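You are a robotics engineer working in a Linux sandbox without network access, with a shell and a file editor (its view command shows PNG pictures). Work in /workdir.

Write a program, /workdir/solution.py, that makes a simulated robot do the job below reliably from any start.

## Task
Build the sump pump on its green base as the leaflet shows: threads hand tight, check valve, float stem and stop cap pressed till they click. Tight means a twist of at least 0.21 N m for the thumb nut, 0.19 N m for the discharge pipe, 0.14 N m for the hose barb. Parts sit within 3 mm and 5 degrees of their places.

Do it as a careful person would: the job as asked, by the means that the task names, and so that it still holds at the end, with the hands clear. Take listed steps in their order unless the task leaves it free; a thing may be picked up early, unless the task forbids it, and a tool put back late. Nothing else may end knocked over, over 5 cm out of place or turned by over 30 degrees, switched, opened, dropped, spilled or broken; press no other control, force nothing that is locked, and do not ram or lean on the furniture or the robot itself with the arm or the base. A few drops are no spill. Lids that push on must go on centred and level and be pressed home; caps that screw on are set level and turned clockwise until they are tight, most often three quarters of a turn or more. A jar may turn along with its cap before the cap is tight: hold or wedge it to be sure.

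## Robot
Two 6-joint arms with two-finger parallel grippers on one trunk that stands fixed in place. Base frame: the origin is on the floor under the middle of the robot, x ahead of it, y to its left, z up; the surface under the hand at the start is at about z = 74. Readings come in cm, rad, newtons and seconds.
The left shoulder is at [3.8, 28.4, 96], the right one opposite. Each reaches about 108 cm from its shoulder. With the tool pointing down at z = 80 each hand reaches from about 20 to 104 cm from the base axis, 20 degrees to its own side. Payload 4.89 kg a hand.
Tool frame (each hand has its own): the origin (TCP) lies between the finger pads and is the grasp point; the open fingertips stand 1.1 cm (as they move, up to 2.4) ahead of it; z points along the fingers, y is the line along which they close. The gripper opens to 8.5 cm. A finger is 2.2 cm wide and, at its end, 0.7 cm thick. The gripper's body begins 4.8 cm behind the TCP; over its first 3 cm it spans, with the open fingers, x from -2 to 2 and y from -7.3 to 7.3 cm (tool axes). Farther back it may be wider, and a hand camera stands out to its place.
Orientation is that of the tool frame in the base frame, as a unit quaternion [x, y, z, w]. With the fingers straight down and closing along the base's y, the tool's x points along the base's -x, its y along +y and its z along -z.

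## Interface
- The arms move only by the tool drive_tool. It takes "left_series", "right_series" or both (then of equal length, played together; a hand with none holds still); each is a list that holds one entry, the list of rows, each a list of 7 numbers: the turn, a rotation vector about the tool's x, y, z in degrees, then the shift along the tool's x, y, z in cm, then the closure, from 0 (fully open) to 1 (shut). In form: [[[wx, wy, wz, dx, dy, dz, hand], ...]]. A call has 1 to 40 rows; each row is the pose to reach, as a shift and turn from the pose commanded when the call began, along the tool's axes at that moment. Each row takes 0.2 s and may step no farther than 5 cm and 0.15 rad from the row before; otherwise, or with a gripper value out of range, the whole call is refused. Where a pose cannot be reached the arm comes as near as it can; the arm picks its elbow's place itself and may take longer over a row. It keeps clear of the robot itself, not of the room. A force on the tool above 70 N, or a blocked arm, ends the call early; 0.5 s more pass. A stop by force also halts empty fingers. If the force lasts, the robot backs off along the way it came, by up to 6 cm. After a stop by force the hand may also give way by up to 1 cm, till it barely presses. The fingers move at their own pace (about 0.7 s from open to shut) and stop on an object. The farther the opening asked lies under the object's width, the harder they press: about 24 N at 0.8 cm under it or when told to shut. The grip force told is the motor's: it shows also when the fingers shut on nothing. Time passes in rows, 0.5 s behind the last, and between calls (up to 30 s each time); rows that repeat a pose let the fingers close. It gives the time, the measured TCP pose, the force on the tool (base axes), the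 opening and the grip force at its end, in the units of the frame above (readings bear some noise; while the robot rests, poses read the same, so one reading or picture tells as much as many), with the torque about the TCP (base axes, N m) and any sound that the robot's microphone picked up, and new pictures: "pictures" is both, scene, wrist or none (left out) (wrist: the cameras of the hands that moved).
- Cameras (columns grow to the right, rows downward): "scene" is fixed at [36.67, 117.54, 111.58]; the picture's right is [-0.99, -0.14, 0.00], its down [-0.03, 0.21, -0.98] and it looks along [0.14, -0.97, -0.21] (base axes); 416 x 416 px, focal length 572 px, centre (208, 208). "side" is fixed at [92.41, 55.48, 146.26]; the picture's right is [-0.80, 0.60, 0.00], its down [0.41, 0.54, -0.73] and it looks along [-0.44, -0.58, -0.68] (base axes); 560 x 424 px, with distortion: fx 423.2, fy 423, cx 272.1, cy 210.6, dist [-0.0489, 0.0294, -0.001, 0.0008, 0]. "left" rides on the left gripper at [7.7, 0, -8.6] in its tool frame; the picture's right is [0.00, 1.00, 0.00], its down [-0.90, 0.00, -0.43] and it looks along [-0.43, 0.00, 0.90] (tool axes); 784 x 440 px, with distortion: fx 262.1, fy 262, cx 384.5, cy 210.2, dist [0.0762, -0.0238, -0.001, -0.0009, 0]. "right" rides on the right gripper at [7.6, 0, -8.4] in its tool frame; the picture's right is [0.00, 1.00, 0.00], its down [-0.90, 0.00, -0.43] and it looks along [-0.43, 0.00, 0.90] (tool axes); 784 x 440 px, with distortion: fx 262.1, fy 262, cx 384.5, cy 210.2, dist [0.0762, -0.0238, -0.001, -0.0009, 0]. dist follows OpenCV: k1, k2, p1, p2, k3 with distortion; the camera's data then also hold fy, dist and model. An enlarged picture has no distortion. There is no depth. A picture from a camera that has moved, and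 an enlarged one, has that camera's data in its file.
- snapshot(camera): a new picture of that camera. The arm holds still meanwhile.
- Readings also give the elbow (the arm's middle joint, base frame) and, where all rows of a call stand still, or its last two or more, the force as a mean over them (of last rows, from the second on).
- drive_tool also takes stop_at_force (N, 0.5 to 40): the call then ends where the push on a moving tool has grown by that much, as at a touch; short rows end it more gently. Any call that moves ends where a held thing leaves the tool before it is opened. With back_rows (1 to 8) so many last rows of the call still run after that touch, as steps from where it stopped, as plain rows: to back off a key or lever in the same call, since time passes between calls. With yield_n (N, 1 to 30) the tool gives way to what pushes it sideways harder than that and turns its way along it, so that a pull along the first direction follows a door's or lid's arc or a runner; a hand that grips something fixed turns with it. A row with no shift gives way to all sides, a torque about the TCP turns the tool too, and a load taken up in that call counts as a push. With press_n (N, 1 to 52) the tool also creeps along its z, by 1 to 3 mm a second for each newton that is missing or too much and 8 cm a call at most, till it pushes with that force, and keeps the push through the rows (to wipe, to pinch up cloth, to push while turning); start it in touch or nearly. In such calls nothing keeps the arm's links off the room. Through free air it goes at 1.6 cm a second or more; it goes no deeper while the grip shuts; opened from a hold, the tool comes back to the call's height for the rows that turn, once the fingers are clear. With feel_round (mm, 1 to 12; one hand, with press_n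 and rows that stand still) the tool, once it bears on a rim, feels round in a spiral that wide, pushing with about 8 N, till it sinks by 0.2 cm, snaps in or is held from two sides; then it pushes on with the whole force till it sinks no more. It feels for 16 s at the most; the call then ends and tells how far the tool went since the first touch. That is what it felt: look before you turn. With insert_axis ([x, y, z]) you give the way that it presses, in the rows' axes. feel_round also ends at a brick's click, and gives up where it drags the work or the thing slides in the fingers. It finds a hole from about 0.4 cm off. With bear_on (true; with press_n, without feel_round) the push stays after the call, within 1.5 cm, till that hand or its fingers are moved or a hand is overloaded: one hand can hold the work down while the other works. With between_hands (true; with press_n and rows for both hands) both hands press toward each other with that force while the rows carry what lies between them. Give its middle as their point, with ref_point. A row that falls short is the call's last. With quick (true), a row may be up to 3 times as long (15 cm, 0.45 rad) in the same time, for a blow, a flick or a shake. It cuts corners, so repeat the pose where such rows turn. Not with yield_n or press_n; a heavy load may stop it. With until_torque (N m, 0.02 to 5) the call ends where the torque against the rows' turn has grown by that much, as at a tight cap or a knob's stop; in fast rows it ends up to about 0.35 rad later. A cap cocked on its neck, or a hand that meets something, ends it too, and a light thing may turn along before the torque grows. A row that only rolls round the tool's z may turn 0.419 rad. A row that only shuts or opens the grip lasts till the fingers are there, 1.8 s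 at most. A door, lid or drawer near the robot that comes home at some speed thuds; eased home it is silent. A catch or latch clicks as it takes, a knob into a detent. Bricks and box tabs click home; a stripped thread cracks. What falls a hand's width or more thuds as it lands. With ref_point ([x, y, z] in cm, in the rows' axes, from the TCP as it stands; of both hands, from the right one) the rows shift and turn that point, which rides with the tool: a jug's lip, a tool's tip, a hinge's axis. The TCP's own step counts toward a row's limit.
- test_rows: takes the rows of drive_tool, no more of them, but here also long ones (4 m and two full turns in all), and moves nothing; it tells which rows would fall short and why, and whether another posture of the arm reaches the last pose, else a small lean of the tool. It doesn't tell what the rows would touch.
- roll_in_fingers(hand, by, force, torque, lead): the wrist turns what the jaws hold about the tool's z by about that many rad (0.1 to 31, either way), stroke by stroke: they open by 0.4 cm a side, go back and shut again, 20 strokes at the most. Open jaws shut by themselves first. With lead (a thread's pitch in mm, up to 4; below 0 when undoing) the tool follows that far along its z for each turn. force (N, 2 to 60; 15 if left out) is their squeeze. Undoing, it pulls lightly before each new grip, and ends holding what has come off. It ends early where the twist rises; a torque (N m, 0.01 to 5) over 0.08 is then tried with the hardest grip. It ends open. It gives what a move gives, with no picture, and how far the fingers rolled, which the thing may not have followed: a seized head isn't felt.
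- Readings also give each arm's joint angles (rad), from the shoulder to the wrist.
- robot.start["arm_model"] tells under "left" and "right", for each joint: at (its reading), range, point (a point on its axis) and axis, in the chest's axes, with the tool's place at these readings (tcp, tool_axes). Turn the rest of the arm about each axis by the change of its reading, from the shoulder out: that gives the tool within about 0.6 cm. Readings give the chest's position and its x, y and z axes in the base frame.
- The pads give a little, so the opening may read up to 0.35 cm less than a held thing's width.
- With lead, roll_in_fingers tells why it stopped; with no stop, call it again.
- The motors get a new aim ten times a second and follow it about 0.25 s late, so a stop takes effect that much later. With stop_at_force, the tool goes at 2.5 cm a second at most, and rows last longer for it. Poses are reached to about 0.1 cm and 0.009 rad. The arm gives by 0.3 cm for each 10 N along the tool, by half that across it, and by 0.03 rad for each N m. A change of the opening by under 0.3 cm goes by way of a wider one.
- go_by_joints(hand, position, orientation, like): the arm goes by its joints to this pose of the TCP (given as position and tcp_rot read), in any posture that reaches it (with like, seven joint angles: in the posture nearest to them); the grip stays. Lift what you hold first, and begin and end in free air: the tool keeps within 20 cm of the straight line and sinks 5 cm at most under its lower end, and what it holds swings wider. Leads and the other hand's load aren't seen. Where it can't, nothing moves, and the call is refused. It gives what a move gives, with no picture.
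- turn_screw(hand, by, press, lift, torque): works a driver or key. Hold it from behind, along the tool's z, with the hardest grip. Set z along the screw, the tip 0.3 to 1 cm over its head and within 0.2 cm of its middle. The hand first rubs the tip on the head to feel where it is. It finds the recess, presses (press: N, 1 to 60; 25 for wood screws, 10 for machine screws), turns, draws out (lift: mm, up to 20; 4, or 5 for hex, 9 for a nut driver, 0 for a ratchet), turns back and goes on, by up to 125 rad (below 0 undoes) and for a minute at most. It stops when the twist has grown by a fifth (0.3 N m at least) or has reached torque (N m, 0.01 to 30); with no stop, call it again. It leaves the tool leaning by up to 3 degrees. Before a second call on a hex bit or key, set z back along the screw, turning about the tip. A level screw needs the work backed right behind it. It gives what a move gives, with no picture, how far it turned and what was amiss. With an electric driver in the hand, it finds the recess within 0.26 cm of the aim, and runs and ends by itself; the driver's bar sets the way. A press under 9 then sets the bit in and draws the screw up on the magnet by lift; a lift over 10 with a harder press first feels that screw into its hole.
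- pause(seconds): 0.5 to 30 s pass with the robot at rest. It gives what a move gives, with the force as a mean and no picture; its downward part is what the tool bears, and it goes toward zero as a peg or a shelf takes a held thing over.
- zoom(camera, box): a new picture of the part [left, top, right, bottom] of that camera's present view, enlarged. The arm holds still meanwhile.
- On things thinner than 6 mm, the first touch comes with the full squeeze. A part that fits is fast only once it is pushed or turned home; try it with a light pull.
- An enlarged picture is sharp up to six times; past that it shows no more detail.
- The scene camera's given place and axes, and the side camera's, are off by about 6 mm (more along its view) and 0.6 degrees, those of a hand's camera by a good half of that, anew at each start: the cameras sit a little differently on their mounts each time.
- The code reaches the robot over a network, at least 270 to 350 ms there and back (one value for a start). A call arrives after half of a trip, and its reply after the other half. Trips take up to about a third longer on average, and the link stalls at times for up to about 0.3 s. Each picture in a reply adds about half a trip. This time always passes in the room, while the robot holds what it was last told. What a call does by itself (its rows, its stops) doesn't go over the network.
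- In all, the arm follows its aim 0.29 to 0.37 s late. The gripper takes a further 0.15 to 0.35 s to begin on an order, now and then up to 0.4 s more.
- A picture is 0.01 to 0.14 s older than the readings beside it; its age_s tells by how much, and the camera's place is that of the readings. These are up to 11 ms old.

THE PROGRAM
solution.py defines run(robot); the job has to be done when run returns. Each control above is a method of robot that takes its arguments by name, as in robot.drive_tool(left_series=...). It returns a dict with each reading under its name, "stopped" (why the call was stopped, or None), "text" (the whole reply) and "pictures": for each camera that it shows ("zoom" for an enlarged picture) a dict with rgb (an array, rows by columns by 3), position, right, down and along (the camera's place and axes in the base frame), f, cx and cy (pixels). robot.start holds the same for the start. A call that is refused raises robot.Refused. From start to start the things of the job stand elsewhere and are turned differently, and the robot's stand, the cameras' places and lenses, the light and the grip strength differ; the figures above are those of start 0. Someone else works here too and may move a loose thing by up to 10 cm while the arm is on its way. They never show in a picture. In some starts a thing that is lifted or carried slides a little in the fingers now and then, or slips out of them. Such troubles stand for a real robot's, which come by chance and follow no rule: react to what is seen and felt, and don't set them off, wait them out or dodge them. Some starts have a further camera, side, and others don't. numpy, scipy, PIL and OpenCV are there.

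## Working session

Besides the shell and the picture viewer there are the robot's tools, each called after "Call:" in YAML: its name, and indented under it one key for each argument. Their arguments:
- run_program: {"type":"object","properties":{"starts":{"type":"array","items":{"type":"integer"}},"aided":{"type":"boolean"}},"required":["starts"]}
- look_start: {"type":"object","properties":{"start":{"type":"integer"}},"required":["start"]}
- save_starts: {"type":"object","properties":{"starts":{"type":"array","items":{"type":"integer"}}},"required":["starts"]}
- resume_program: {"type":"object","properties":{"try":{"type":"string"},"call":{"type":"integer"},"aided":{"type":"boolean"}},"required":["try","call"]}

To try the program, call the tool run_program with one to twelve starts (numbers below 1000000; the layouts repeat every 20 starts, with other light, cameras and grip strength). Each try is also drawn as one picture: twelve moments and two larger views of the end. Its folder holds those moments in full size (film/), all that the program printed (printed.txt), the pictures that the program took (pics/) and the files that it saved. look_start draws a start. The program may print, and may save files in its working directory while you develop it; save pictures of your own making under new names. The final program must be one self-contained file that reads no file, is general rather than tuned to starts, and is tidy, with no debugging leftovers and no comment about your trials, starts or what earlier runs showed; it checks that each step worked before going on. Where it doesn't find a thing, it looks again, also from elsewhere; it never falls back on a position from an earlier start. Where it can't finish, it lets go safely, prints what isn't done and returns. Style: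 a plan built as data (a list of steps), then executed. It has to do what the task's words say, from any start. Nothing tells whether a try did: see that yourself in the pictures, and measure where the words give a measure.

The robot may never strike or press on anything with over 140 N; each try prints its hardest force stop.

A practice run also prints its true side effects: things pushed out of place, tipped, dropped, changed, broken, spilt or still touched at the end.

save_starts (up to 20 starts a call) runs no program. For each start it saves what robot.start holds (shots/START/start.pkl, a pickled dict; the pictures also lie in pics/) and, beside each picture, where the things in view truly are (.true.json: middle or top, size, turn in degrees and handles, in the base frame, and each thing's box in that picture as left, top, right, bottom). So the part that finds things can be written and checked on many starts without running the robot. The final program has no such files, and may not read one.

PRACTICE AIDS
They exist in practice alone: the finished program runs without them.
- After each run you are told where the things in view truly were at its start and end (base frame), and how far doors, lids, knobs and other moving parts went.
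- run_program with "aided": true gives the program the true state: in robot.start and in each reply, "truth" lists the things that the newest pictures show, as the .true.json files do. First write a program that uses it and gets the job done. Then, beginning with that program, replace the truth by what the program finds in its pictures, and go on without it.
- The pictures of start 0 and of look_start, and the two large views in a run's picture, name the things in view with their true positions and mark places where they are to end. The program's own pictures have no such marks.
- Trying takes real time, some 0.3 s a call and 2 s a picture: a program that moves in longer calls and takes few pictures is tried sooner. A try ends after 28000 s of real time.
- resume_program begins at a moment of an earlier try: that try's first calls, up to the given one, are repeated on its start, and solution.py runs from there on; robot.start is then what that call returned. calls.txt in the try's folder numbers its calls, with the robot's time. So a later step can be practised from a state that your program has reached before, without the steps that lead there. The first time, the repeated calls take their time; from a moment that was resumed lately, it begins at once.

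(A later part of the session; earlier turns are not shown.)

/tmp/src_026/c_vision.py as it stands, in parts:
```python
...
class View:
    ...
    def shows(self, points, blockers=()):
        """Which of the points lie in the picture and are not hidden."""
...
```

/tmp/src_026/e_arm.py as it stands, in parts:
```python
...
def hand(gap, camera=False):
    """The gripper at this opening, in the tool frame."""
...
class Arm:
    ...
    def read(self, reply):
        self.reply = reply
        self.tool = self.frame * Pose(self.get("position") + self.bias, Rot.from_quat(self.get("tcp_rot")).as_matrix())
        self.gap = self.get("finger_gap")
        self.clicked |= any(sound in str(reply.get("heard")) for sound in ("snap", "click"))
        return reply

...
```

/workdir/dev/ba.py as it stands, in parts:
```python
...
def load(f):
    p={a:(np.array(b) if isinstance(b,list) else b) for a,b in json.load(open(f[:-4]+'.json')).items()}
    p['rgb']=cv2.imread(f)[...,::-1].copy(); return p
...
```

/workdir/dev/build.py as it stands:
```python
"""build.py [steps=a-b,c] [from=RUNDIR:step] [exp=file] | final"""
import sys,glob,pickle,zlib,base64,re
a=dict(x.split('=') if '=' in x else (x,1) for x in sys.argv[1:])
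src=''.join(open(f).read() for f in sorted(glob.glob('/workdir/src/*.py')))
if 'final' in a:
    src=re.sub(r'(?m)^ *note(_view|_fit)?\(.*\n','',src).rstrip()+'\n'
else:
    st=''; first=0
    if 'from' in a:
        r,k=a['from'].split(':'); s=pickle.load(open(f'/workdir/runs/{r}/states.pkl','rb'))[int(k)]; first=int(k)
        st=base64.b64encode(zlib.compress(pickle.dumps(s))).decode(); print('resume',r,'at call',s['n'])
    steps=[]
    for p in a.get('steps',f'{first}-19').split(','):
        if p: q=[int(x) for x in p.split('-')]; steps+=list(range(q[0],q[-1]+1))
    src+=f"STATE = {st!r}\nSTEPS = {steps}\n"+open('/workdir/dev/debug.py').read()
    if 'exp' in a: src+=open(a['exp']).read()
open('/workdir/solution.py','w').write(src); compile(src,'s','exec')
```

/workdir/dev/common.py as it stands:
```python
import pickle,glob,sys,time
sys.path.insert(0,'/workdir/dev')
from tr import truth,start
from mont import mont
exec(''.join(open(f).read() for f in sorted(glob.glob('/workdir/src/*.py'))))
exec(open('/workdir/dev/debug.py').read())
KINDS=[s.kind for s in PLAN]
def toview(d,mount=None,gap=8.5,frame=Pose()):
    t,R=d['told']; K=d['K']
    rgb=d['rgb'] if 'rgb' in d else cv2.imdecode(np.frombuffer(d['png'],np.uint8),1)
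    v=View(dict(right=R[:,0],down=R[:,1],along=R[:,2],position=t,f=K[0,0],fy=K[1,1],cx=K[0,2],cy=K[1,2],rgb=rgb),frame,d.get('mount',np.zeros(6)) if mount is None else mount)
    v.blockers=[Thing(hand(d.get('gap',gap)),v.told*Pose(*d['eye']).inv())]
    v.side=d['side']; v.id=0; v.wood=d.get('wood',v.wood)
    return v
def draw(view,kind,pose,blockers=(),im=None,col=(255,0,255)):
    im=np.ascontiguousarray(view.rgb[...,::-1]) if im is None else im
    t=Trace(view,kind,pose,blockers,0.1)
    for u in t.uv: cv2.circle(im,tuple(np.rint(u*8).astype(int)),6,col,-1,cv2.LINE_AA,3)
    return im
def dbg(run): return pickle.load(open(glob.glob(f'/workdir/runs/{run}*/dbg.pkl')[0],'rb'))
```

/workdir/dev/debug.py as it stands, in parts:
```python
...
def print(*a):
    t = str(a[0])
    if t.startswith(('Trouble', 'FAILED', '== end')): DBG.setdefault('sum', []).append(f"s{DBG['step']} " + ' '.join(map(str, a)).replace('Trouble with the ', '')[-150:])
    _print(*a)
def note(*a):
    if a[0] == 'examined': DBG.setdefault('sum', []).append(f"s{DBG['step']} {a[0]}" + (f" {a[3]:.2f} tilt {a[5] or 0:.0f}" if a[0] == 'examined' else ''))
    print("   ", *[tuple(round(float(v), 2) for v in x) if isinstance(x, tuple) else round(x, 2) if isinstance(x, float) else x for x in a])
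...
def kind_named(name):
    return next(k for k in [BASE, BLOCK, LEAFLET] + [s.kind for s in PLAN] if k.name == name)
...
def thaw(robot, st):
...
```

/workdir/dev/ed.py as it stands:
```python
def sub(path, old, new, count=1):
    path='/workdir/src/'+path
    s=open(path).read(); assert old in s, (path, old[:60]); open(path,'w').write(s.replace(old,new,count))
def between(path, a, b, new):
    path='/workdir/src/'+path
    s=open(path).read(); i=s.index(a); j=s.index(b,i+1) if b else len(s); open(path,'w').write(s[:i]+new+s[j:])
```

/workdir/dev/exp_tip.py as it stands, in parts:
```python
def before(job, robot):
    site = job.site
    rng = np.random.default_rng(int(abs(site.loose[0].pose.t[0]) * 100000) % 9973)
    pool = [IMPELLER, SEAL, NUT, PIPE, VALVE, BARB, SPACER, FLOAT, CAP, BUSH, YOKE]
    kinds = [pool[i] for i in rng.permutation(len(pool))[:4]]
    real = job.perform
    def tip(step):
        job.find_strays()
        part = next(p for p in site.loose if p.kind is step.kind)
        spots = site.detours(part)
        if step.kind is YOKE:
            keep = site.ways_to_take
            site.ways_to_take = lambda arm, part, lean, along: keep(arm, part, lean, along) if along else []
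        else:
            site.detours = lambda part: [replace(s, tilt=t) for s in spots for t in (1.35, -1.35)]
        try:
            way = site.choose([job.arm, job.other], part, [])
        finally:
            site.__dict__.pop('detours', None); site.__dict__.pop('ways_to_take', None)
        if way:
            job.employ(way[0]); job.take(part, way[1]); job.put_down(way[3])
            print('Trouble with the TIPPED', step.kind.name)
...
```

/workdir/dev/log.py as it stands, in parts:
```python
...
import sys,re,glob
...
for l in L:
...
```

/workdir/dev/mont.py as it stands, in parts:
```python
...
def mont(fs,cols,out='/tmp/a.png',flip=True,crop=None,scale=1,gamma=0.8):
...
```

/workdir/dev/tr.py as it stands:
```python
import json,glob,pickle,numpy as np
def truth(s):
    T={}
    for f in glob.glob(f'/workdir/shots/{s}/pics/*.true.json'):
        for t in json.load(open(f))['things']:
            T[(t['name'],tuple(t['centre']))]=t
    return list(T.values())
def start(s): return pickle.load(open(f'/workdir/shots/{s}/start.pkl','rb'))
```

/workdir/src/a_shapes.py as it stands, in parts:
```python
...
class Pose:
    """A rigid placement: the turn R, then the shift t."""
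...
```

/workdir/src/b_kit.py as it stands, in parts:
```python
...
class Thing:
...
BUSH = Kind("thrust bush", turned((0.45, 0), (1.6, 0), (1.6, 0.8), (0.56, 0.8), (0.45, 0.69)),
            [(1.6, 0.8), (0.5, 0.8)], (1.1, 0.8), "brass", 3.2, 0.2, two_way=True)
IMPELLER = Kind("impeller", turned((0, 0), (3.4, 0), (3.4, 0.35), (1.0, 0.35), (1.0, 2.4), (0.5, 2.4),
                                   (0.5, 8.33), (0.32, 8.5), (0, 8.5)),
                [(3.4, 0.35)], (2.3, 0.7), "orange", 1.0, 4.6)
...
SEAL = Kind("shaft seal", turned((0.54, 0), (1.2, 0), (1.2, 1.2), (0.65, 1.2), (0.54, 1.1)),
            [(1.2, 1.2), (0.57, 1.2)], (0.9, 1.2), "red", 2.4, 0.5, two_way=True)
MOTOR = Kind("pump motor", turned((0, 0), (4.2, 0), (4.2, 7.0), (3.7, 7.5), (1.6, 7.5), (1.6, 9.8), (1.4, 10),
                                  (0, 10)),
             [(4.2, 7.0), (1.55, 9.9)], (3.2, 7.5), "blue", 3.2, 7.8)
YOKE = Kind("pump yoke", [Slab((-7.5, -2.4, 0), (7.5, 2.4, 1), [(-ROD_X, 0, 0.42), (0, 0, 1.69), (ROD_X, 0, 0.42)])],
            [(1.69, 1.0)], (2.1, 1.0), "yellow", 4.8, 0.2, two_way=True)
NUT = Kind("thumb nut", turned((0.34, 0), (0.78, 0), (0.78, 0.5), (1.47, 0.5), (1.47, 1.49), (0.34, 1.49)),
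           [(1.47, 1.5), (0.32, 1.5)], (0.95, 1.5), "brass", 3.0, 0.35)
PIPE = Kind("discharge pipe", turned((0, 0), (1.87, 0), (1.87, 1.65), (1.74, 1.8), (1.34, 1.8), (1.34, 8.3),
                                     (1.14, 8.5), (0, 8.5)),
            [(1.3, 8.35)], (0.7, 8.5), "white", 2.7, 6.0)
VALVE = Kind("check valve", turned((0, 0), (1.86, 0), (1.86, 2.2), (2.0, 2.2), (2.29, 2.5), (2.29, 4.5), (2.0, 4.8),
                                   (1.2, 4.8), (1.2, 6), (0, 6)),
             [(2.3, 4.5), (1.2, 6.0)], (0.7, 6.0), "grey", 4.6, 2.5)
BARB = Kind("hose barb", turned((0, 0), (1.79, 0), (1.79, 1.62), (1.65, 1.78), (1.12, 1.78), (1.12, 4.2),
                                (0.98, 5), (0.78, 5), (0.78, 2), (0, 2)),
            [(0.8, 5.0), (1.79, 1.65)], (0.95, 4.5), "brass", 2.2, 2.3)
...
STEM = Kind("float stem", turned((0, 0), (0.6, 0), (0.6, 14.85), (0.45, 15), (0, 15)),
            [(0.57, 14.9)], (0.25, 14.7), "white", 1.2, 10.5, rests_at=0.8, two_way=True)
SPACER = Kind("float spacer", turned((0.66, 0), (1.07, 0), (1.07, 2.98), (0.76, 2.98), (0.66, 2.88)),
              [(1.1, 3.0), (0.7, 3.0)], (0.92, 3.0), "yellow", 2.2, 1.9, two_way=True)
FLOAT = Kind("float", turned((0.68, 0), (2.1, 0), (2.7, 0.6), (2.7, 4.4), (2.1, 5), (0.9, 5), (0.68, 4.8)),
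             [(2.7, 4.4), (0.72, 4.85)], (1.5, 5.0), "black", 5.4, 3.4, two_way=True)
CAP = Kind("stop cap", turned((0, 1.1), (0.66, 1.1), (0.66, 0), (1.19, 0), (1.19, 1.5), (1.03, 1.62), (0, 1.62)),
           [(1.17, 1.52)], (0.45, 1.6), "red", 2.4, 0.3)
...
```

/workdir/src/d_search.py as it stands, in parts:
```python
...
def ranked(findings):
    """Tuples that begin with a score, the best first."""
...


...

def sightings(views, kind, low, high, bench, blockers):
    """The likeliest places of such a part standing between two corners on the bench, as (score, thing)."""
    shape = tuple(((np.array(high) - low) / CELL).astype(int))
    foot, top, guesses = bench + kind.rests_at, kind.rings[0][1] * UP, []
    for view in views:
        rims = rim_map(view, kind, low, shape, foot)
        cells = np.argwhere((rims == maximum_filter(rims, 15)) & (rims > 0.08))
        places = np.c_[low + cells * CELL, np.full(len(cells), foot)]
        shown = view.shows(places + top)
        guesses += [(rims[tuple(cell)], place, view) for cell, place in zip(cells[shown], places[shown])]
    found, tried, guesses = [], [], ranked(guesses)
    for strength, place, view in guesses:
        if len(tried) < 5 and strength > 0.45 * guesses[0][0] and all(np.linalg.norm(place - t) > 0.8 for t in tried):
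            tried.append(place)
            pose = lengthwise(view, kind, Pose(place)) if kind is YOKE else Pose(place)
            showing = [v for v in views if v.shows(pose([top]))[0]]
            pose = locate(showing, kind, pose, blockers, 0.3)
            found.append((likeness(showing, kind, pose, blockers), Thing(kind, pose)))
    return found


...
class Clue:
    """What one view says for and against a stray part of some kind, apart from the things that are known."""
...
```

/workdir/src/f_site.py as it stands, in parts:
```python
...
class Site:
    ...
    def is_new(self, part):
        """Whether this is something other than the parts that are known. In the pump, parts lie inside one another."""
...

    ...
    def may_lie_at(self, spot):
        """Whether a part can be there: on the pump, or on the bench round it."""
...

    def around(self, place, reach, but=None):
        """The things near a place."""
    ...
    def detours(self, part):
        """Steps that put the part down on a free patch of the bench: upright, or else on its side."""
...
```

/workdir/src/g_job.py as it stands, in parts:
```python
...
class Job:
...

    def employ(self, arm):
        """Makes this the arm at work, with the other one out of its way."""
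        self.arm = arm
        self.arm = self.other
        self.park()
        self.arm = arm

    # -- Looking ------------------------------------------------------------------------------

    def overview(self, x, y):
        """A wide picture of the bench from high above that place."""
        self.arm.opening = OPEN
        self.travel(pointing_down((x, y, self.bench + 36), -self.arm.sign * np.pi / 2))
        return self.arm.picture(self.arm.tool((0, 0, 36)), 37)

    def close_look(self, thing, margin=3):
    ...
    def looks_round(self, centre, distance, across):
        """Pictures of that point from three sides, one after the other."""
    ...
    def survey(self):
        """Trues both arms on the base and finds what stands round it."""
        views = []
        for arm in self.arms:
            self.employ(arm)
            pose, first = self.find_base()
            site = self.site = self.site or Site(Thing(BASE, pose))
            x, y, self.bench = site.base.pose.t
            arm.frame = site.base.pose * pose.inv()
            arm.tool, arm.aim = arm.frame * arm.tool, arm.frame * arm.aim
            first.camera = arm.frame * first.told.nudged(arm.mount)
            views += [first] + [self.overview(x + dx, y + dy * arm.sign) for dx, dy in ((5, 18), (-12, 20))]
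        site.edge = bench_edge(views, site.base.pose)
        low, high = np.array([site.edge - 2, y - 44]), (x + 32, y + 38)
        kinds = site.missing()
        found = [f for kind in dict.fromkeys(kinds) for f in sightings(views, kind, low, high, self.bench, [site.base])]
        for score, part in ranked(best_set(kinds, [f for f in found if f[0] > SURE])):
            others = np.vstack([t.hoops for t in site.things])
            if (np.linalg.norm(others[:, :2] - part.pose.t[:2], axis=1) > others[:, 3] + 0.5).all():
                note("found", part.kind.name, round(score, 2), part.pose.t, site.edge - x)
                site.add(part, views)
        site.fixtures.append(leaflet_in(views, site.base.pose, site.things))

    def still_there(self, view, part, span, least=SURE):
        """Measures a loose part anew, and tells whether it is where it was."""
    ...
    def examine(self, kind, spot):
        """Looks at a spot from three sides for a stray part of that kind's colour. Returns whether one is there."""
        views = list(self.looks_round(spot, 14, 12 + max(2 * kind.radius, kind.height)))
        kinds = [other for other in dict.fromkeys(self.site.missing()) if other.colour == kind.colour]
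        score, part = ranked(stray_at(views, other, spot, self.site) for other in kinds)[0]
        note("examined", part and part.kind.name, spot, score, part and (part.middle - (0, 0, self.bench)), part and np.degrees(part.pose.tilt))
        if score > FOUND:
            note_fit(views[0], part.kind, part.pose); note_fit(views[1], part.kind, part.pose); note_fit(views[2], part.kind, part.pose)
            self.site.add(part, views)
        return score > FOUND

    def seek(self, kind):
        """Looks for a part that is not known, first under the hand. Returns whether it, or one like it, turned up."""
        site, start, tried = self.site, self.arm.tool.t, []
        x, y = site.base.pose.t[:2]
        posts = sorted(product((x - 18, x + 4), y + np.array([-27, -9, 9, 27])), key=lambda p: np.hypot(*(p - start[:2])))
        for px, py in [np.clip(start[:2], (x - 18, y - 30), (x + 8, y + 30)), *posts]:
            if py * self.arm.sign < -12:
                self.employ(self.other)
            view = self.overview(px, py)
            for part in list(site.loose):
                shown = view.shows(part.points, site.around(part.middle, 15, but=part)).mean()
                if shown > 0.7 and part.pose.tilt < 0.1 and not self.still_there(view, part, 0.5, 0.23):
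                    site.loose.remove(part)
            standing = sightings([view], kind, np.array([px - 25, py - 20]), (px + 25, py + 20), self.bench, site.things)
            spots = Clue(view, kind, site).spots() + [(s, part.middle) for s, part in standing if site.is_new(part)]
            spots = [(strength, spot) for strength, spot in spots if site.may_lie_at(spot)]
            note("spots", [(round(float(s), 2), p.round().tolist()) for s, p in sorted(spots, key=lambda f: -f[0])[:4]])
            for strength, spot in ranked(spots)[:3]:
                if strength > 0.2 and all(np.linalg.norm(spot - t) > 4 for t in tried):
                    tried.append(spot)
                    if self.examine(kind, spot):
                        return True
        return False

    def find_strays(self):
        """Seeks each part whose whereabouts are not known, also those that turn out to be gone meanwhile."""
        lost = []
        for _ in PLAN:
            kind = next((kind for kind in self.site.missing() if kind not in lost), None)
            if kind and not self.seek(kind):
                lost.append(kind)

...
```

```bash
cd /workdir; export OMP_NUM_THREADS=1 OPENBLAS_NUM_THREADS=1; (timeout 550 python3 -u dev/t_cases.py 88,107,192,212,214,225,227,232,113-122 /tmp/a.png > /tmp/o1 2>&1 &  timeout 550 python3 -u dev/t_cases.py 10-14,25-27,139-149 /tmp/b.png > /tmp/o2 2>&1; wait); cat /tmp/o1 /tmp/o2
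```

```text
88 026_start60 impeller was 0.42 116 now 0.26 0 [ 50.44 -11.73   4.25] d 14.72 7 s
107 026_start61 impeller was 0.35 109 now 0.32 0 [ 64.87 -26.91   4.38] d 14.21 7 s
192 026_start64 impeller was 0.39 113 now 0.04 110 [ 57.03 -16.92   1.87] d 18.71 6 s
212 026_start65 impeller was 0.35 47 now 0.05 180 [ 49.1  -11.18   4.25] d 22.82 8 s
214 026_start65 impeller was 0.43 13 now 0.1 110 [37.37 -7.03  1.87] d 19.99 7 s
225 026_start66 impeller was 0.34 112 now 0.72 110 [46.3   2.02  1.86] d 0.78 7 s
227 026_start66 impeller was 0.42 64 now 0.05 110 [ 56.15 -16.57   1.87] d 23.73 8 s
232 026_start66 impeller was 0.38 72 now 0.07 109 [ 56.89 -17.09   2.26] d 24.05 8 s
113 026_start62 intake screen was 0.24 51 now 0.15 0 [25.51 14.45  1.39] d 29.34 7 s
114 026_start62 intake screen was 0.19 79 now 0.16 90 [49.95 46.82  4.6 ] d 1.75 22 s
115 026_start62 intake screen was 0.36 83 now 0.23 0 [35.08 -9.35  1.39] d 19.36 7 s
116 026_start62 intake screen was 0.24 52 now 0.3 55 [ 36.65 -36.     4.53] d 1.14 23 s
117 026_start62 intake screen was 0.23 57 now 0.24 58 [ 53.87 -36.39   4.96] d 5.09 27 s
118 026_start62 intake screen was 0.28 60 now 0.22 88 [ 40.13 -34.98   5.56] d 3.71 26 s
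119 026_start62 intake screen was 0.26 63 now 0.25 67 [ 41.63 -37.62   4.88] d 2.45 24 s
120 026_start62 intake screen was 0.21 55 now 0.22 51 [ 36.7  -34.29   5.18] d 1.96 22 s
121 026_start62 intake screen was 0.23 58 now 0.24 89 [ 50.63 -34.86   5.31] d 5.85 25 s
122 026_start62 intake screen was 0.17 8 now 0.17 0 [35.31 -9.58  1.39] d 0.88 7 s
10 023_start45 float was 0.16 0 now 0.86 0 [57.53 15.13  8.93] d 6.79 7 s
11 023_start45 float was 0.23 85 now 0.09 0 [30.19 47.69  2.57] d 8.31 7 s
12 023_start45 float was 0.26 79 now 0.92 0 [57.53 15.11  8.93] d 1.0 7 s
13 023_start45 float was 0.23 68 now 0.16 45 [22.09  4.03  3.17] d 13.04 7 s
14 023_start45 float was 0.16 75 now 0.22 84 [14.72 -4.5   3.08] d 16.06 7 s
25 023_start45 float was 0.26 72 now 0.93 0 [57.52 15.09  8.91] d 1.03 7 s
26 023_start45 float was 0.25 52 now 0.78 0 [57.53 15.13  8.92] d 1.1 7 s
27 023_start45 float was 0.28 50 now 0.91 0 [57.55 15.15  8.92] d 1.34 7 s
139 026_start63 float stem was 0.2 68 now 0.18 90 [ 64.23 -10.14   0.6 ] d 26.01 5 s
140 026_start63 float stem was 0.1 34 now 0.15 0 [41.99  4.75  7.5 ] d 17.83 6 s
141 026_start63 float stem was 0.22 53 now 0.15 0 [38.6  13.45  8.36] d 12.14 6 s
142 026_start63 float stem was 0.26 47 now 0.14 0 [48.93  6.64  8.35] d 15.02 6 s
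143 026_start63 float stem was 0.29 72 now 0.1 0 [53.23 -8.31  8.29] d 22.97 7 s
144 026_start63 float stem was 0.34 29 now 0.29 29 [57.03 31.45  7.67] d 9.12 13 s
145 026_start63 float stem was 0.33 33 now 0.3 33 [47.64 27.07  7.44] d 1.08 8 s
146 026_start63 float stem was 0.27 19 now 0.37 19 [49.08 28.5   7.4 ] d 0.77 11 s
147 026_start63 float was 0.18 10 now 0.27 67 [55.19 12.78  3.45] d 1.82 26 s
148 026_start63 float was 0.2 87 now 0.18 86 [70.66 12.06  2.91] d 15.54 8 s
149 026_start63 float was 0.22 81 now 0.09 89 [42.21 23.02  2.84] d 15.84 7 s
```

```bash
cd /workdir; python3 dev/log.py 026_start63 -1 0 | grep -v " stray \| look " | cut -c1-170 | head -70
```

```text
 base [(0.69, array([62.86, -9.64, 74. ])), (0.3, array([62.88, -8.46, 74. ]))]
 calibrated [62.43 -9.41 73.93] 0.14 [-0.13 -0.23 -0.2 0. -0.01 -0. ] (0.79, 5415.0)
 eye [-0.12 -0.06 -0.01] [-0.1 0.09 0.01] [-0. -0. -0.01 -0. 0. 0.04 -0.01 0.01 -0.01 0.02 -0.01 -0.02 0. ]
 base [(0.73, array([62.62, -9.96, 73.93]))]
 calibrated [62.61 -9.45 73.91] -0.35 [-0.05 0.35 0.11 -0. 0. 0. ] (0.79, 5441.0)
 eye [ 0.11 -0.04 -0.01] [ 0.09 0.04 -0.01] [-0.01 -0.01 -0.02 0. -0.01 0.03 0.02 0. -0.01 -0.01 0.01 -0. 0. ]
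 found inlet plate 0.68 [55.52 11.85 73.93] -27.5
 found intake screen 0.67 [42.7 17.71 73.93] -27.5
 found seal plate 0.66 [69.81 12.65 73.93] -27.5
 found impeller 0.66 [41.97 4.83 73.93] -27.5
 found thumb nut 0.62 [77.1 -7.03 73.93] -27.5
 found pump motor 0.56 [ 43.12 -25.38 73.93] -27.5
 found thrust bush 0.56 [51.35 -6.32 73.93] -27.5
 found stop cap 0.55 [ 74.88 -23.21 73.93] -27.5
 found discharge pipe 0.53 [ 52.26 -30.96 73.93] -27.5
 found pump yoke 0.52 [ 43.19 -11.18 73.93] -27.5
 found check valve 0.52 [ 59.61 -30.82 73.93] -27.5
 found float spacer 0.51 [ 72.98 -15.87 73.93] -27.5
 found shaft seal 0.5 [ 49.01 -12.91 73.93] -27.5
 found hose barb 0.47 [ 67.45 -26.75 73.93] -27.5
 found thumb nut 0.42 [ 37.77 -37.64 73.93] -27.5
== step 0 thrust bush after call 32, real 902
 spots [(0.28, [52.0, -33.0, 82.0]), (0.26, [51.0, -32.0, 82.0]), (0.24, [72.0, -24.0, 82.0]), (0.22, [46.0, -40.0, 75.0])]
 examined float stem [ 51.71 -33.43 82.23] 0.27 [ 47.75 -44.78 7.16] 9.97
 examined float stem [ 72.21 -24.21 82.23] 0.26 [ 75.57 -39.12 8.14] 86.18
 spots [(0.49, [45.0, -43.0, 82.0]), (0.4, [38.0, -46.0, 75.0]), (0.39, [39.0, -51.0, 75.0]), (0.37, [73.0, -46.0, 75.0])]
 examined float stem [ 45.33 -42.93 82.23] 0.27 [ 45.33 -47.47 7.25] 53.13
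 examined float stem [ 38.18 -45.89 74.92] 0.23 [ 40.94 -51.06 2.66] 70.6
 examined float stem [ 38.5 -50.92 74.91] 0.24 [ 39.41 -53.12 3.22] 65.33
 spots [(0.24, [44.0, -22.0, 82.0]), (0.16, [50.0, -29.0, 82.0]), (0.13, [56.0, -10.0, 81.0]), (0.13, [56.0, -10.0, 92.0])]
 examined float stem [ 43.66 -21.83 82.23] 0.23 [ 41.31 -35.42 13.08] 61.39
 spots [(0.39, [55.0, -43.0, 82.0]), (0.36, [61.0, -45.0, 75.0]), (0.34, [53.0, -43.0, 82.0]), (0.34, [75.0, -45.0, 75.0])]
 examined float stem [ 55.42 -42.84 82.23] 0.33 [ 56.15 -46.97 6.33] 24.42
 examined float stem [ 60.98 -45.37 74.92] 0.27 [ 59.34 -49.7 7.96] 15.59
 spots [(0.32, [46.0, -33.0, 75.0]), (0.24, [52.0, -28.0, 75.0]), (0.23, [53.0, -28.0, 82.0]), (0.2, [44.0, -20.0, 75.0])]
 examined float stem [ 45.65 -32.9 74.82] 0.3 [ 41.81 -44.64 6.29] 24.32
 examined float stem [ 51.77 -27.69 74.88] 0.22 [ 46.48 -39.74 5.69] 53.37
 examined float stem [ 53.43 -28.1 82.23] 0.32 [ 45.77 -44.54 6.38] 39.0
 spots [(0.58, [57.0, -9.0, 82.0]), (0.35, [44.0, 6.0, 82.0]), (0.3, [45.0, 10.0, 82.0]), (0.26, [56.0, -9.0, 92.0])]
 examined float stem [57.02 -9.42 82.23] 0.2 [ 44.74 -20.4 14.43] 67.75
 examined float stem [43.78 5.99 82.23] 0.1 [29.68 -2.98 17.82] 33.99
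 examined float stem [45. 10.09 82.23] 0.22 [47.21 21.96 7.47] 52.66
 spots [(0.25, [53.0, 10.0, 82.0]), (0.21, [57.0, -9.0, 92.0]), (0.18, [60.0, 6.0, 82.0]), (0.16, [47.0, -15.0, 75.0])]
 examined float stem [52.51 10.11 82.23] 0.26 [48.91 21.66 8.47] 47.45
 examined float stem [57.07 -9.38 92.44] 0.29 [ 48.76 -29.61 15.66] 71.68
 spots [(0.68, [50.0, 28.0, 75.0]), (0.31, [42.0, 9.0, 82.0]), (0.27, [45.0, 22.0, 82.0]), (0.21, [42.0, 25.0, 75.0])]
 examined float stem [49.56 27.76 74.92] 0.34 [49.93 25.79 6.77] 29.2
 examined float stem [44.77 22.24 82.23] 0.33 [47.01 26.8 6.6 ] 32.67
 spots [(0.68, [48.0, 28.0, 75.0]), (0.27, [41.0, 25.0, 75.0]), (0.26, [47.0, 9.0, 82.0]), (0.26, [50.0, 16.0, 82.0])]
 examined float stem [41.14 25.43 74.8 ] 0.27 [48.96 29.07 6.9 ] 18.52
 spots [(0.33, [56.0, 12.0, 76.0]), (0.3, [55.0, 14.0, 76.0]), (0.29, [54.0, 13.0, 76.0]), (0.28, [68.0, 14.0, 76.0])]
 examined float [55.71 12.19 76.43] 0.18 [56.03 12.86 1.84] 10.06
 spots [(0.31, [68.0, 14.0, 76.0]), (0.29, [55.0, 13.0, 76.0]), (0.28, [42.0, 26.0, 75.0]), (0.22, [54.0, 13.0, 76.0])]
 examined float [68.34 13.91 76.43] 0.2 [55.54 8.93 4.71] 87.36
 examined float [41.82 25.58 74.93] 0.22 [30.44 33.46 4.72] 81.12
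 spots [(0.41, [55.0, 12.0, 76.0]), (0.32, [68.0, 12.0, 76.0]), (0.28, [55.0, 10.0, 76.0]), (0.07, [56.0, -9.0, 93.0])]
 spots [(0.36, [69.0, 14.0, 76.0]), (0.32, [56.0, 13.0, 76.0]), (0.27, [57.0, 12.0, 76.0]), (0.25, [41.0, 25.0, 75.0])]
 spots [(0.3, [56.0, 12.0, 76.0]), (0.28, [57.0, 12.0, 76.0]), (0.26, [69.0, 12.0, 76.0]), (0.23, [57.0, 10.0, 76.0])]
 spots [(0.0, [43.0, -26.0, 76.0])]
 spots []
 spots [(0.83, [46.0, -38.0, 76.0]), (0.65, [47.0, -38.0, 75.0]), (0.22, [73.0, -45.0, 75.0])]
 examined float [ 46.42 -38.11 76.43] 0.81 [ 46.38 -38.08 2.5 ] 0.0
 spots [(0.16, [41.0, -15.0, 76.0]), (0.11, [72.0, -16.0, 75.0]), (0.08, [46.0, -15.0, 75.0]), (0.07, [67.0, -26.0, 74.0])]
 spots [(0.13, [41.0, -16.0, 76.0]), (0.07, [44.0, -18.0, 76.0]), (0.0, [68.0, -27.0, 74.0])]
 spots [(0.17, [46.0, -19.0, 75.0]), (0.15, [74.0, -16.0, 75.0]), (0.13, [41.0, -17.0, 76.0]), (0.05, [68.0, -26.0, 74.0])]
 spots [(0.62, [51.0, -6.0, 74.0]), (0.31, [52.0, -6.0, 75.0]), (0.15, [46.0, -7.0, 75.0]), (0.15, [41.0, -5.0, 75.0])]
 examined thrust bush [51.44 -6.47 74.33] 0.57 [51.33 -6.4 0.37] 0.0
 spots [(0.66, [49.0, -13.0, 75.0]), (0.55, [49.0, -14.0, 75.0]), (0.22, [41.0, 3.0, 75.0])]
 examined shaft seal [ 48.96 -12.99 74.53] 0.57 [ 48.97 -12.94 0.52] 0.0
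 choose thrust bush right 1.58 set (0.0, 0.0, 1.4) 0 take 6.0 leave 45.0 slants 0.0 0.0 slack 35.5 27.6 room 1.6 1.74
```

```bash
cd /workdir; cat > /tmp/s7.py <<'E'
exec(open('/workdir/dev/common.py').read())
D=dbg('026_start63'); ims=[]; site=thaw(None,D['states'][0]).site
for i in (7,12,13):
    v=toview(D['views'][i]); im=draw(v,STEM,Pose((79.88,-33.37,74.75))); im=draw(v,FLOAT,Pose((46.38,-38.08,73.93)),im=im); ims.append(im); ims.append(v.rgb[...,::-1].copy())
    for k,p in ((STEM,(79.88,-33.37)),(FLOAT,(46.38,-38.08))):
        print(i,k.name,[(round(s,2),t.pose.t) for s,t in sightings([v],k,np.array(p)-2,np.array(p)+2,site.bench,[])])
mont(ims,2,flip=False,scale=0.9)
vs=[toview(D['views'][i]) for i in (0,5,6,7,12,13)]
for k in (STEM,FLOAT): print(k.name,[(round(s,2),t.pose.t) for s,t in sightings(vs,k,np.array([33,-53.]),(94,28),site.bench,[site.base])])
E
python3 /tmp/s7.py
```

```text
7 float stem []
7 float []
12 float stem [(0.77, array([ 79.91, -33.46,  74.73]))]
12 float [(0.27, array([ 46.31, -37.94,  73.93])), (0.16, array([ 47.21, -39.03,  73.93]))]
13 float stem []
13 float [(0.66, array([ 46.37, -38.09,  73.93]))]
float stem [(0.14, array([56.92,  3.55, 74.73])), (0.11, array([54.05, 14.86, 74.73])), (0.15, array([47.02,  7.37, 74.73])), (0.19, array([45.37,  6.32, 74.73])), (0.27, array([57.11, 12.61, 74.73]))]
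float [(0.31, array([ 46.32, -37.98,  73.93])), (0.21, array([68.4 , 12.94, 73.93])), (0.26, array([69.57, 13.25, 73.93])), (0.25, array([69.07, 12.44, 73.93])), (0.24, array([55.8 , 13.37, 73.93]))]
```

View /tmp/a.png

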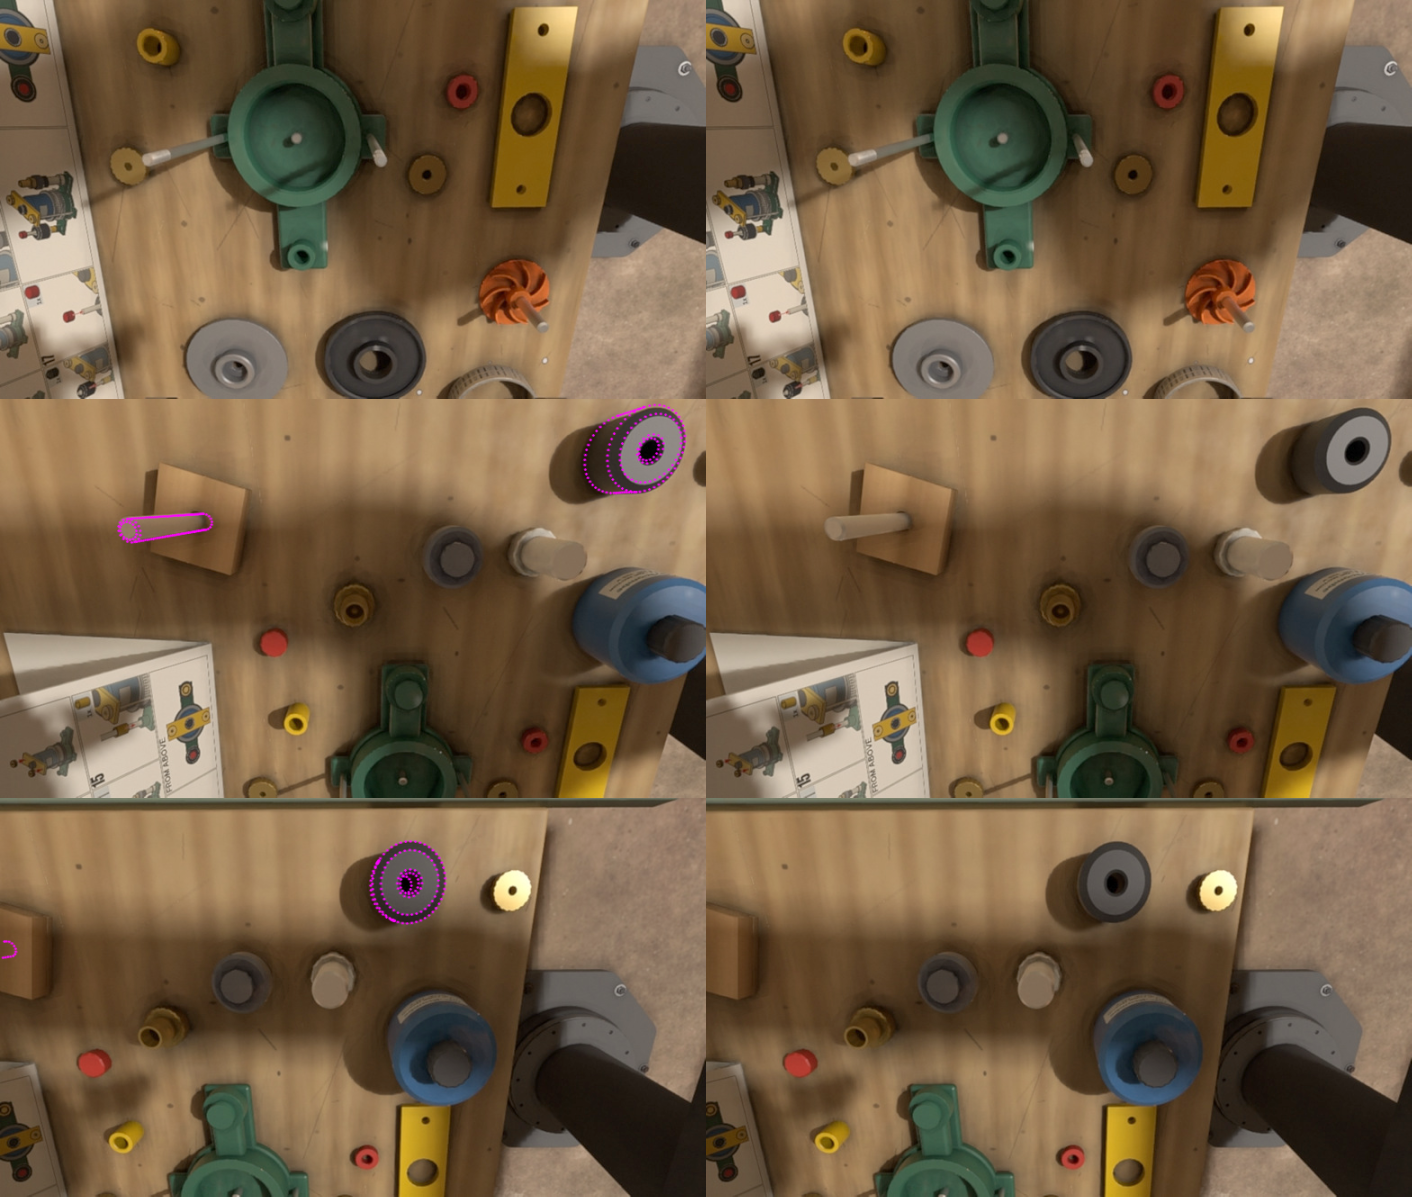

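```bash
cd /workdir; cat > dev/t_surv2.py <<'E'
"""t_surv2.py part nparts [kinds]"""
exec(open('/workdir/dev/common.py').read())
cv2.setNumThreads(1)
runs=[f.split('/')[-2] for f in sorted(glob.glob('/workdir/runs/02[346]*/dbg.pkl'))][int(sys.argv[1])::int(sys.argv[2])]
want=sys.argv[3:]
for r in runs:
    D=dbg(r); s=int(r.split('start')[1]); site=thaw(None,D['states'][0]).site; x,y,z=site.base.pose.t
    T=truth(s%20); t0=time.time()
    ids=[i for i,d in enumerate(D['views']) if d['step']==-1 and d['told'][0][2]>112]
    last={side:[d for d in D['views'] if d['side']==side][-1] for side in ('left','right')}
    vs=[toview(D['views'][i],mount=last[D['views'][i]['side']]['mount'],frame=Pose(*D['states'][0]['arms'][1]['frame']) if i==7 else Pose()) for i in ids]
    out=[]
    for k in dict.fromkeys(KINDS):
        if want and k.name.split()[-1] not in want: continue
        F=sightings(vs,k,np.array([site.edge-2,y-44]),(x+32,y+38),site.bench,[site.base])
        tr=[t for t in T if t['name']==k.name]
        ok=lambda f,t:np.linalg.norm(f[1].pose.t[:2]-t['centre'][:2])<1
        good=[max([f[0] for f in F if ok(f,t)],default=0) for t in tr]; bad=max([f[0] for f in F if not any(ok(f,t) for t in tr)],default=0)
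        if want or min(good,default=1)<0.42: out.append(f"{k.name.split()[-1]} {np.round(good,2)}/{bad:.2f}({len(F)})")
    print(r,len(ids),*out,round(time.time()-t0))
E
export OMP_NUM_THREADS=1 OPENBLAS_NUM_THREADS=1; (timeout 550 python3 -u dev/t_surv2.py 0 2 stem float > /tmp/o1 2>&1 &  timeout 550 python3 -u dev/t_surv2.py 1 2 stem float > /tmp/o2 2>&1; wait); cat /tmp/o1 /tmp/o2 | sort
```

```text
023_start28 6 stem [0.69]/0.26(5) float [0.63]/0.31(3) 7
023_start31 6 stem [0.75]/0.21(5) float [0.73]/0.28(5) 8
023_start32 6 stem [0.78]/0.24(5) float [0.68]/0.32(4) 7
023_start33 6 stem [0.75]/0.38(5) float [0.69]/0.26(3) 8
023_start44 6 stem [0.76]/0.22(5) float [0.79]/0.32(5) 7
023_start45 6 stem [0.66]/0.22(5) float [0.73]/0.29(5) 8
024_start46 6 stem [0.54]/0.25(5) float [0.4]/0.27(5) 7
024_start47 6 stem [0.71]/0.22(5) float [0.77]/0.32(3) 8
024_start48 6 stem [0.74]/0.25(5) float [0.56]/0.35(4) 8
024_start49 6 stem [0.82]/0.24(5) float [0.75]/0.36(5) 8
024_start50 6 stem [0.66]/0.28(5) float [0.51]/0.30(3) 7
024_start51 6 stem [0.74]/0.22(5) float [0.68]/0.36(5) 7
024_start52 6 stem [0.77]/0.30(5) float [0.61]/0.25(3) 7
024_start53 6 stem [0.77]/0.35(5) float [0.73]/0.26(3) 7
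024_start54 6 stem [0.65]/0.24(5) float [0.76]/0.34(4) 7
024_start55 6 stem [0.77]/0.28(5) float [0.6]/0.29(4) 8
024_start56 6 stem [0.81]/0.27(5) float [0.83]/0.33(4) 8
024_start57 6 stem [0.79]/0.24(5) float [0.52]/0.41(5) 8
026_start58 6 stem [0.72]/0.26(5) float [0.7]/0.35(5) 8
026_start59 7 stem [0.67]/0.17(5) float [0.7]/0.34(5) 9
026_start60 6 stem [0.74]/0.40(5) float [0.7]/0.35(4) 7
026_start61 6 stem [0.78]/0.16(5) float [0.58]/0.28(5) 8
026_start62 6 stem [0.82]/0.25(5) float [0.85]/0.28(3) 7
026_start63 6 stem [0]/0.20(5) float [0.31]/0.28(5) 8
026_start64 6 stem [0.72]/0.25(5) float [0.78]/0.27(5) 7
026_start65 6 stem [0.69]/0.27(5) float [0.74]/0.30(5) 8
026_start66 6 stem [0.74]/0.24(5) float [0.52]/0.36(5) 8
026_start67 6 stem [0.78]/0.23(5) float [0.74]/0.32(5) 8
026_start68 6 stem [0.71]/0.23(5) float [0.72]/0.30(3) 7
026_start69 6 stem [0.73]/0.17(5) float [0.65]/0.36(5) 7
```

```bash
cd /workdir; cat > /tmp/e.py <<'E'
exec(open('dev/ed.py').read())
sub('d_search.py','''    found, tried, guesses = [], [], ranked(guesses)
    for strength, place, view in guesses:
        if len(tried) < 5 and strength > 0.45 * guesses[0][0] and all(np.linalg.norm(place - t) > 0.8 for t in tried):
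''','''    found, tried, guesses = [], [], ranked(guesses)
    for strength, place, view in guesses:
        if len(tried) >= tries or any(score > 0.45 for score, _ in found) and (
                len(tried) >= 5 or strength < 0.45 * guesses[0][0]):
            break
        if all(np.linalg.norm(place - t) > 0.8 for t in tried):
''')
sub('d_search.py','def sightings(views, kind, low, high, bench, blockers):','def sightings(views, kind, low, high, bench, blockers, tries=5):')
sub('g_job.py','''        found = [f for kind in dict.fromkeys(kinds) for f in sightings(views, kind, low, high, self.bench, [site.base])]
''','''        found = [sighting for kind in dict.fromkeys(kinds)
                 for sighting in sightings(views, kind, low, high, self.bench, [site.base], tries=25)]
''')
sub('b_kit.py','[(2.7, 4.4), (0.72, 4.85)], (1.5, 5.0), "black"','[(2.7, 4.4), (0.72, 4.85)], (2.4, 4.7), "black"')
E
python3 /tmp/e.py; sed -i 's/site.bench,\[site.base\])/site.bench,[site.base],25)/' dev/t_surv2.py; export OMP_NUM_THREADS=1 OPENBLAS_NUM_THREADS=1; (timeout 550 python3 -u dev/t_surv2.py 0 2 stem float > /tmp/o1 2>&1 &  timeout 550 python3 -u dev/t_surv2.py 1 2 stem float > /tmp/o2 2>&1; wait); cat /tmp/o1 /tmp/o2 | sort | cut -c5- | paste - - 
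```

```text
start28 6 stem [0.69]/0.26(5) float [0.62]/0.34(4) 8	start31 6 stem [0.75]/0.21(5) float [0.73]/0.30(5) 8
start32 6 stem [0.78]/0.24(5) float [0.68]/0.33(4) 7	start33 6 stem [0.75]/0.38(5) float [0.68]/0.34(5) 7
start44 6 stem [0.76]/0.22(5) float [0.77]/0.35(5) 7	start45 6 stem [0.66]/0.22(5) float [0.73]/0.30(5) 8
start46 6 stem [0.54]/0.25(5) float [0.55]/0.31(5) 8	start47 6 stem [0.71]/0.22(5) float [0.76]/0.32(4) 7
start48 6 stem [0.74]/0.25(5) float [0.56]/0.36(4) 7	start49 6 stem [0.82]/0.24(5) float [0.74]/0.37(5) 8
start50 6 stem [0.66]/0.28(5) float [0.69]/0.33(4) 7	start51 6 stem [0.74]/0.22(5) float [0.67]/0.36(5) 8
start52 6 stem [0.77]/0.30(5) float [0.59]/0.31(5) 8	start53 6 stem [0.77]/0.35(5) float [0.72]/0.32(5) 8
start54 6 stem [0.65]/0.24(5) float [0.74]/0.35(5) 8	start55 6 stem [0.77]/0.28(5) float [0.77]/0.32(5) 8
start56 6 stem [0.81]/0.27(5) float [0.81]/0.36(4) 7	start57 6 stem [0.79]/0.24(5) float [0.78]/0.32(5) 7
start58 6 stem [0.72]/0.26(5) float [0.68]/0.28(5) 7	start59 7 stem [0.67]/0.17(5) float [0.66]/0.34(5) 9
start60 6 stem [0.74]/0.40(5) float [0.66]/0.35(5) 8	start61 6 stem [0.78]/0.16(5) float [0.82]/0.38(4) 7
start62 6 stem [0.82]/0.25(5) float [0.85]/0.29(4) 8	start63 6 stem [0.76]/0.20(6) float [0.52]/0.29(5) 8
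start64 6 stem [0.72]/0.25(5) float [0.76]/0.28(5) 7	start65 6 stem [0.69]/0.27(5) float [0.73]/0.31(5) 7
start66 6 stem [0.74]/0.24(5) float [0.74]/0.36(5) 8	start67 6 stem [0.78]/0.23(5) float [0.73]/0.34(5) 8
start68 6 stem [0.71]/0.23(5) float [0.71]/0.35(4) 8	start69 6 stem [0.73]/0.17(5) float [0.63]/0.36(5) 7
```

```bash
cd /workdir; cat > /tmp/e.py <<'E'
exec(open('dev/ed.py').read())
between('g_job.py','    def seek(self, kind):','    def find_strays(','''    def spots_in(self, view, kind):
        """Where a wide view suggests such a part, as (strength, place). Parts that it shows gone are struck off."""
        site, under = self.site, self.arm.tool.t[:2]
        for part in list(site.loose):
            shown = view.shows(part.points, site.around(part.middle, 15, but=part)).mean()
            if shown > 0.7 and part.pose.tilt < 0.1 and not self.still_there(view, part, 0.5, 0.23):
                site.loose.remove(part)
        standing = sightings([view], kind, under - (25, 20), under + (25, 20), self.bench, site.things)
        spots = Clue(view, kind, site).spots() + [(score, part.middle) for score, part in standing if site.is_new(part)]
        note("spots", [(round(float(s), 2), p.round().tolist()) for s, p in ranked(spots)[:4] if site.may_lie_at(p)])
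        return [(strength, spot) for strength, spot in spots if site.may_lie_at(spot)]

    def seek(self, kind):
        """Looks for a part that is not known, first under the hand. Returns whether it, or one like it, turned up.

        Strong hints are followed at once, faint ones after the whole bench has been looked over.
        """
        start, (x, y, _), spots, tried = self.arm.tool.t[:2], self.site.base.pose.t, [], []
        posts = sorted(product((x - 18, x + 4), y + np.array([-27, -9, 9, 27])), key=lambda p: np.hypot(*(p - start)))
        for post in [np.clip(start, (x - 18, y - 30), (x + 8, y + 30)), *posts]:
            self.employ_at(post)
            spots += self.spots_in(self.overview(*post), kind)
            for strength, spot in ranked(spots):
                worth = strength > (0.17 if post is posts[-1] else 0.38) and len(tried) < 18
                if worth and all(np.linalg.norm(spot - t) > 4 for t in tried):
                    tried.append(spot)
                    if self.examine(kind, spot):
                        return True
        return False

''')
sub('g_job.py','''    # -- Looking ---''','''    def employ_at(self, place):
        """Changes arms if that place lies well on the side of the other one."""
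        if place[1] * self.arm.sign < -14:
            self.employ(self.other)

    # -- Looking ---''')
sub('g_job.py','''        views = list(self.looks_round(spot, 14, 12 + max(''','''        self.employ_at(spot)
        views = list(self.looks_round(spot, 14, 12 + max(''')
E
python3 /tmp/e.py; cat > /tmp/s8.py <<'E'
exec(open('/workdir/dev/common.py').read())
C=pickle.load(open('/workdir/dev/cases.pkl','rb'))
for n in (64,75,92,191,203,237,245,254,55,61,188,276,62,47,7,6,53,187,272,274,236,186,112,10,44,37):
    c=C[n]; D=dbg(c['run']); k=kind_named(c['kind']); site=thaw(None,D['states'][c['step']]).site
    site.loose=[t for t in site.loose if t.kind is not k]
    v=toview(D['views'][c['views'][0]-1]); S=ranked([s for s in Clue(v,k,site).spots() if site.may_lie_at(s[1])])
    print(n,k.name,c['spot'].round(),[(round(float(s),2),p[:2].round().tolist()) for s,p in S[:4]])
E
python3 /tmp/s8.py
```

```text
64 impeller [62. 16. 75.] [(0.24, [62.0, 16.0])]
75 impeller [57. 13. 75.] [(0.33, [57.0, 13.0])]
92 impeller [ 52. -16.  75.] [(0.37, [52.0, -16.0])]
191 impeller [68. 21. 75.] [(0.28, [68.0, 21.0])]
203 impeller [72. 13. 75.] [(0.23, [72.0, 12.0])]
237 impeller [72. 27. 75.] [(0.28, [72.0, 27.0])]
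245 impeller [65. 14. 75.] [(0.25, [65.0, 14.0])]
254 impeller [49. 13. 75.] [(0.27, [49.0, 13.0])]
55 check valve [52. -1. 75.] [(0.55, [52.0, -1.0])]
61 stop cap [ 63. -23.  75.] [(0.68, [63.0, -23.0])]
188 stop cap [ 59. -37.  75.] [(0.61, [59.0, -37.0])]
276 stop cap [41.  5. 75.] [(0.69, [41.0, 5.0])]
62 thrust bush [56.  3. 75.] [(0.58, [56.0, 3.0]), (0.42, [86.0, -7.0]), (0.07, [73.0, 5.0])]
47 float stem [48. 21. 82.] [(0.31, [48.0, 27.0]), (0.29, [47.0, 21.0])]
7 thumb nut [ 42. -18.  75.] [(0.56, [42.0, -18.0])]
6 thumb nut [49. -8. 75.] [(0.63, [51.0, -15.0]), (0.62, [49.0, -8.0]), (0.15, [64.0, -3.0]), (0.11, [69.0, -7.0])]
53 shaft seal [53. 29. 75.] [(0.61, [53.0, 29.0])]
187 shaft seal [45.  5. 75.] [(0.64, [45.0, 5.0])]
272 shaft seal [47.  9. 75.] [(0.63, [47.0, 9.0])]
274 float spacer [ 47. -25.  75.] [(0.61, [47.0, -25.0])]
236 thrust bush [76. 28. 75.] [(0.58, [76.0, 28.0]), (0.06, [47.0, 25.0])]
186 inlet plate [59. -2. 75.] [(0.61, [59.0, -2.0])]
112 intake screen [44. 24. 75.] [(0.17, [48.0, 22.0]), (0.13, [34.0, 10.0])]
10 float [57. 13. 76.] [(0.26, [54.0, 14.0])]
44 pump yoke [48. -1. 75.] [(0.66, [48.0, -1.0]), (0.59, [49.0, -9.0])]
37 shaft seal [45. -6. 75.] [(0.72, [45.0, -6.0])]
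```

```bash
cd /workdir; cat > /tmp/e.py <<'E'
exec(open('dev/ed.py').read())
sub('g_job.py','''        for post in [np.clip(start, (x - 18, y - 30), (x + 8, y + 30)), *posts]:
''','''        posts.insert(0, np.clip(start, (x - 18, y - 30), (x + 8, y + 30)))
        for post, least in zip(posts, [0.22] + [0.38] * 7 + [0.17]):
''')
sub('g_job.py','''                worth = strength > (0.17 if post is posts[-1] else 0.38) and len(tried) < 18
                if worth and all(''','''                if strength > least and len(tried) < 18 and all(''')
E
python3 /tmp/e.py
python3 - <<'E'
s=open('/workdir/dev/exp_tip.py').read()
s=s.replace("int(abs(site.loose[0].pose.t[0]) * 100000) % 9973","zlib.crc32(robot.start['pictures']['left']['rgb'].tobytes())")
s=s.replace("[IMPELLER, SEAL, NUT, PIPE, VALVE, BARB, SPACER, FLOAT, CAP, BUSH, YOKE]","[IMPELLER, NUT, PIPE, VALVE, BARB, FLOAT, CAP, STEM, MOTOR]")
s=s.replace("spots = site.detours(part)","spots = site.detours(part if part.kind is not STEM else Thing(replace(STEM), part.pose))").replace("        spots = site","        site.loose.remove(part)\n        spots = site").replace("        if step.kind is YOKE:","        site.loose.append(part)\n        if step.kind is YOKE:")
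s=s.replace("replace(s, tilt=t)","replace(s, kind=step.kind, tilt=t)")
open('/workdir/dev/exp_tip.py','w').write(s); print(s)
E
python3 dev/build.py exp=dev/exp_tip.py
```

```text
def before(job, robot):
    site = job.site
    rng = np.random.default_rng(zlib.crc32(robot.start['pictures']['left']['rgb'].tobytes()))
    pool = [IMPELLER, NUT, PIPE, VALVE, BARB, FLOAT, CAP, STEM, MOTOR]
    kinds = [pool[i] for i in rng.permutation(len(pool))[:4]]
    real = job.perform
    def tip(step):
        job.find_strays()
        part = next(p for p in site.loose if p.kind is step.kind)
        site.loose.remove(part)
        spots = site.detours(part if part.kind is not STEM else Thing(replace(STEM), part.pose))
        site.loose.append(part)
        if step.kind is YOKE:
            keep = site.ways_to_take
            site.ways_to_take = lambda arm, part, lean, along: keep(arm, part, lean, along) if along else []
        else:
            site.detours = lambda part: [replace(s, kind=step.kind, tilt=t) for s in spots for t in (1.35, -1.35)]
        try:
            way = site.choose([job.arm, job.other], part, [])
        finally:
            site.__dict__.pop('detours', None); site.__dict__.pop('ways_to_take', None)
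        if way:
            job.employ(way[0]); job.take(part, way[1]); job.put_down(way[3])
            print('Trouble with the TIPPED', step.kind.name)
    def perform(step):
        if step.entry and step.kind in kinds:
            kinds.remove(step.kind)
            try:
                tip(step)
            except (Trouble, StopIteration) as e:
                print('Trouble with the tipping', e); job.come_clear()
        return real(step)
    job.perform = perform
```

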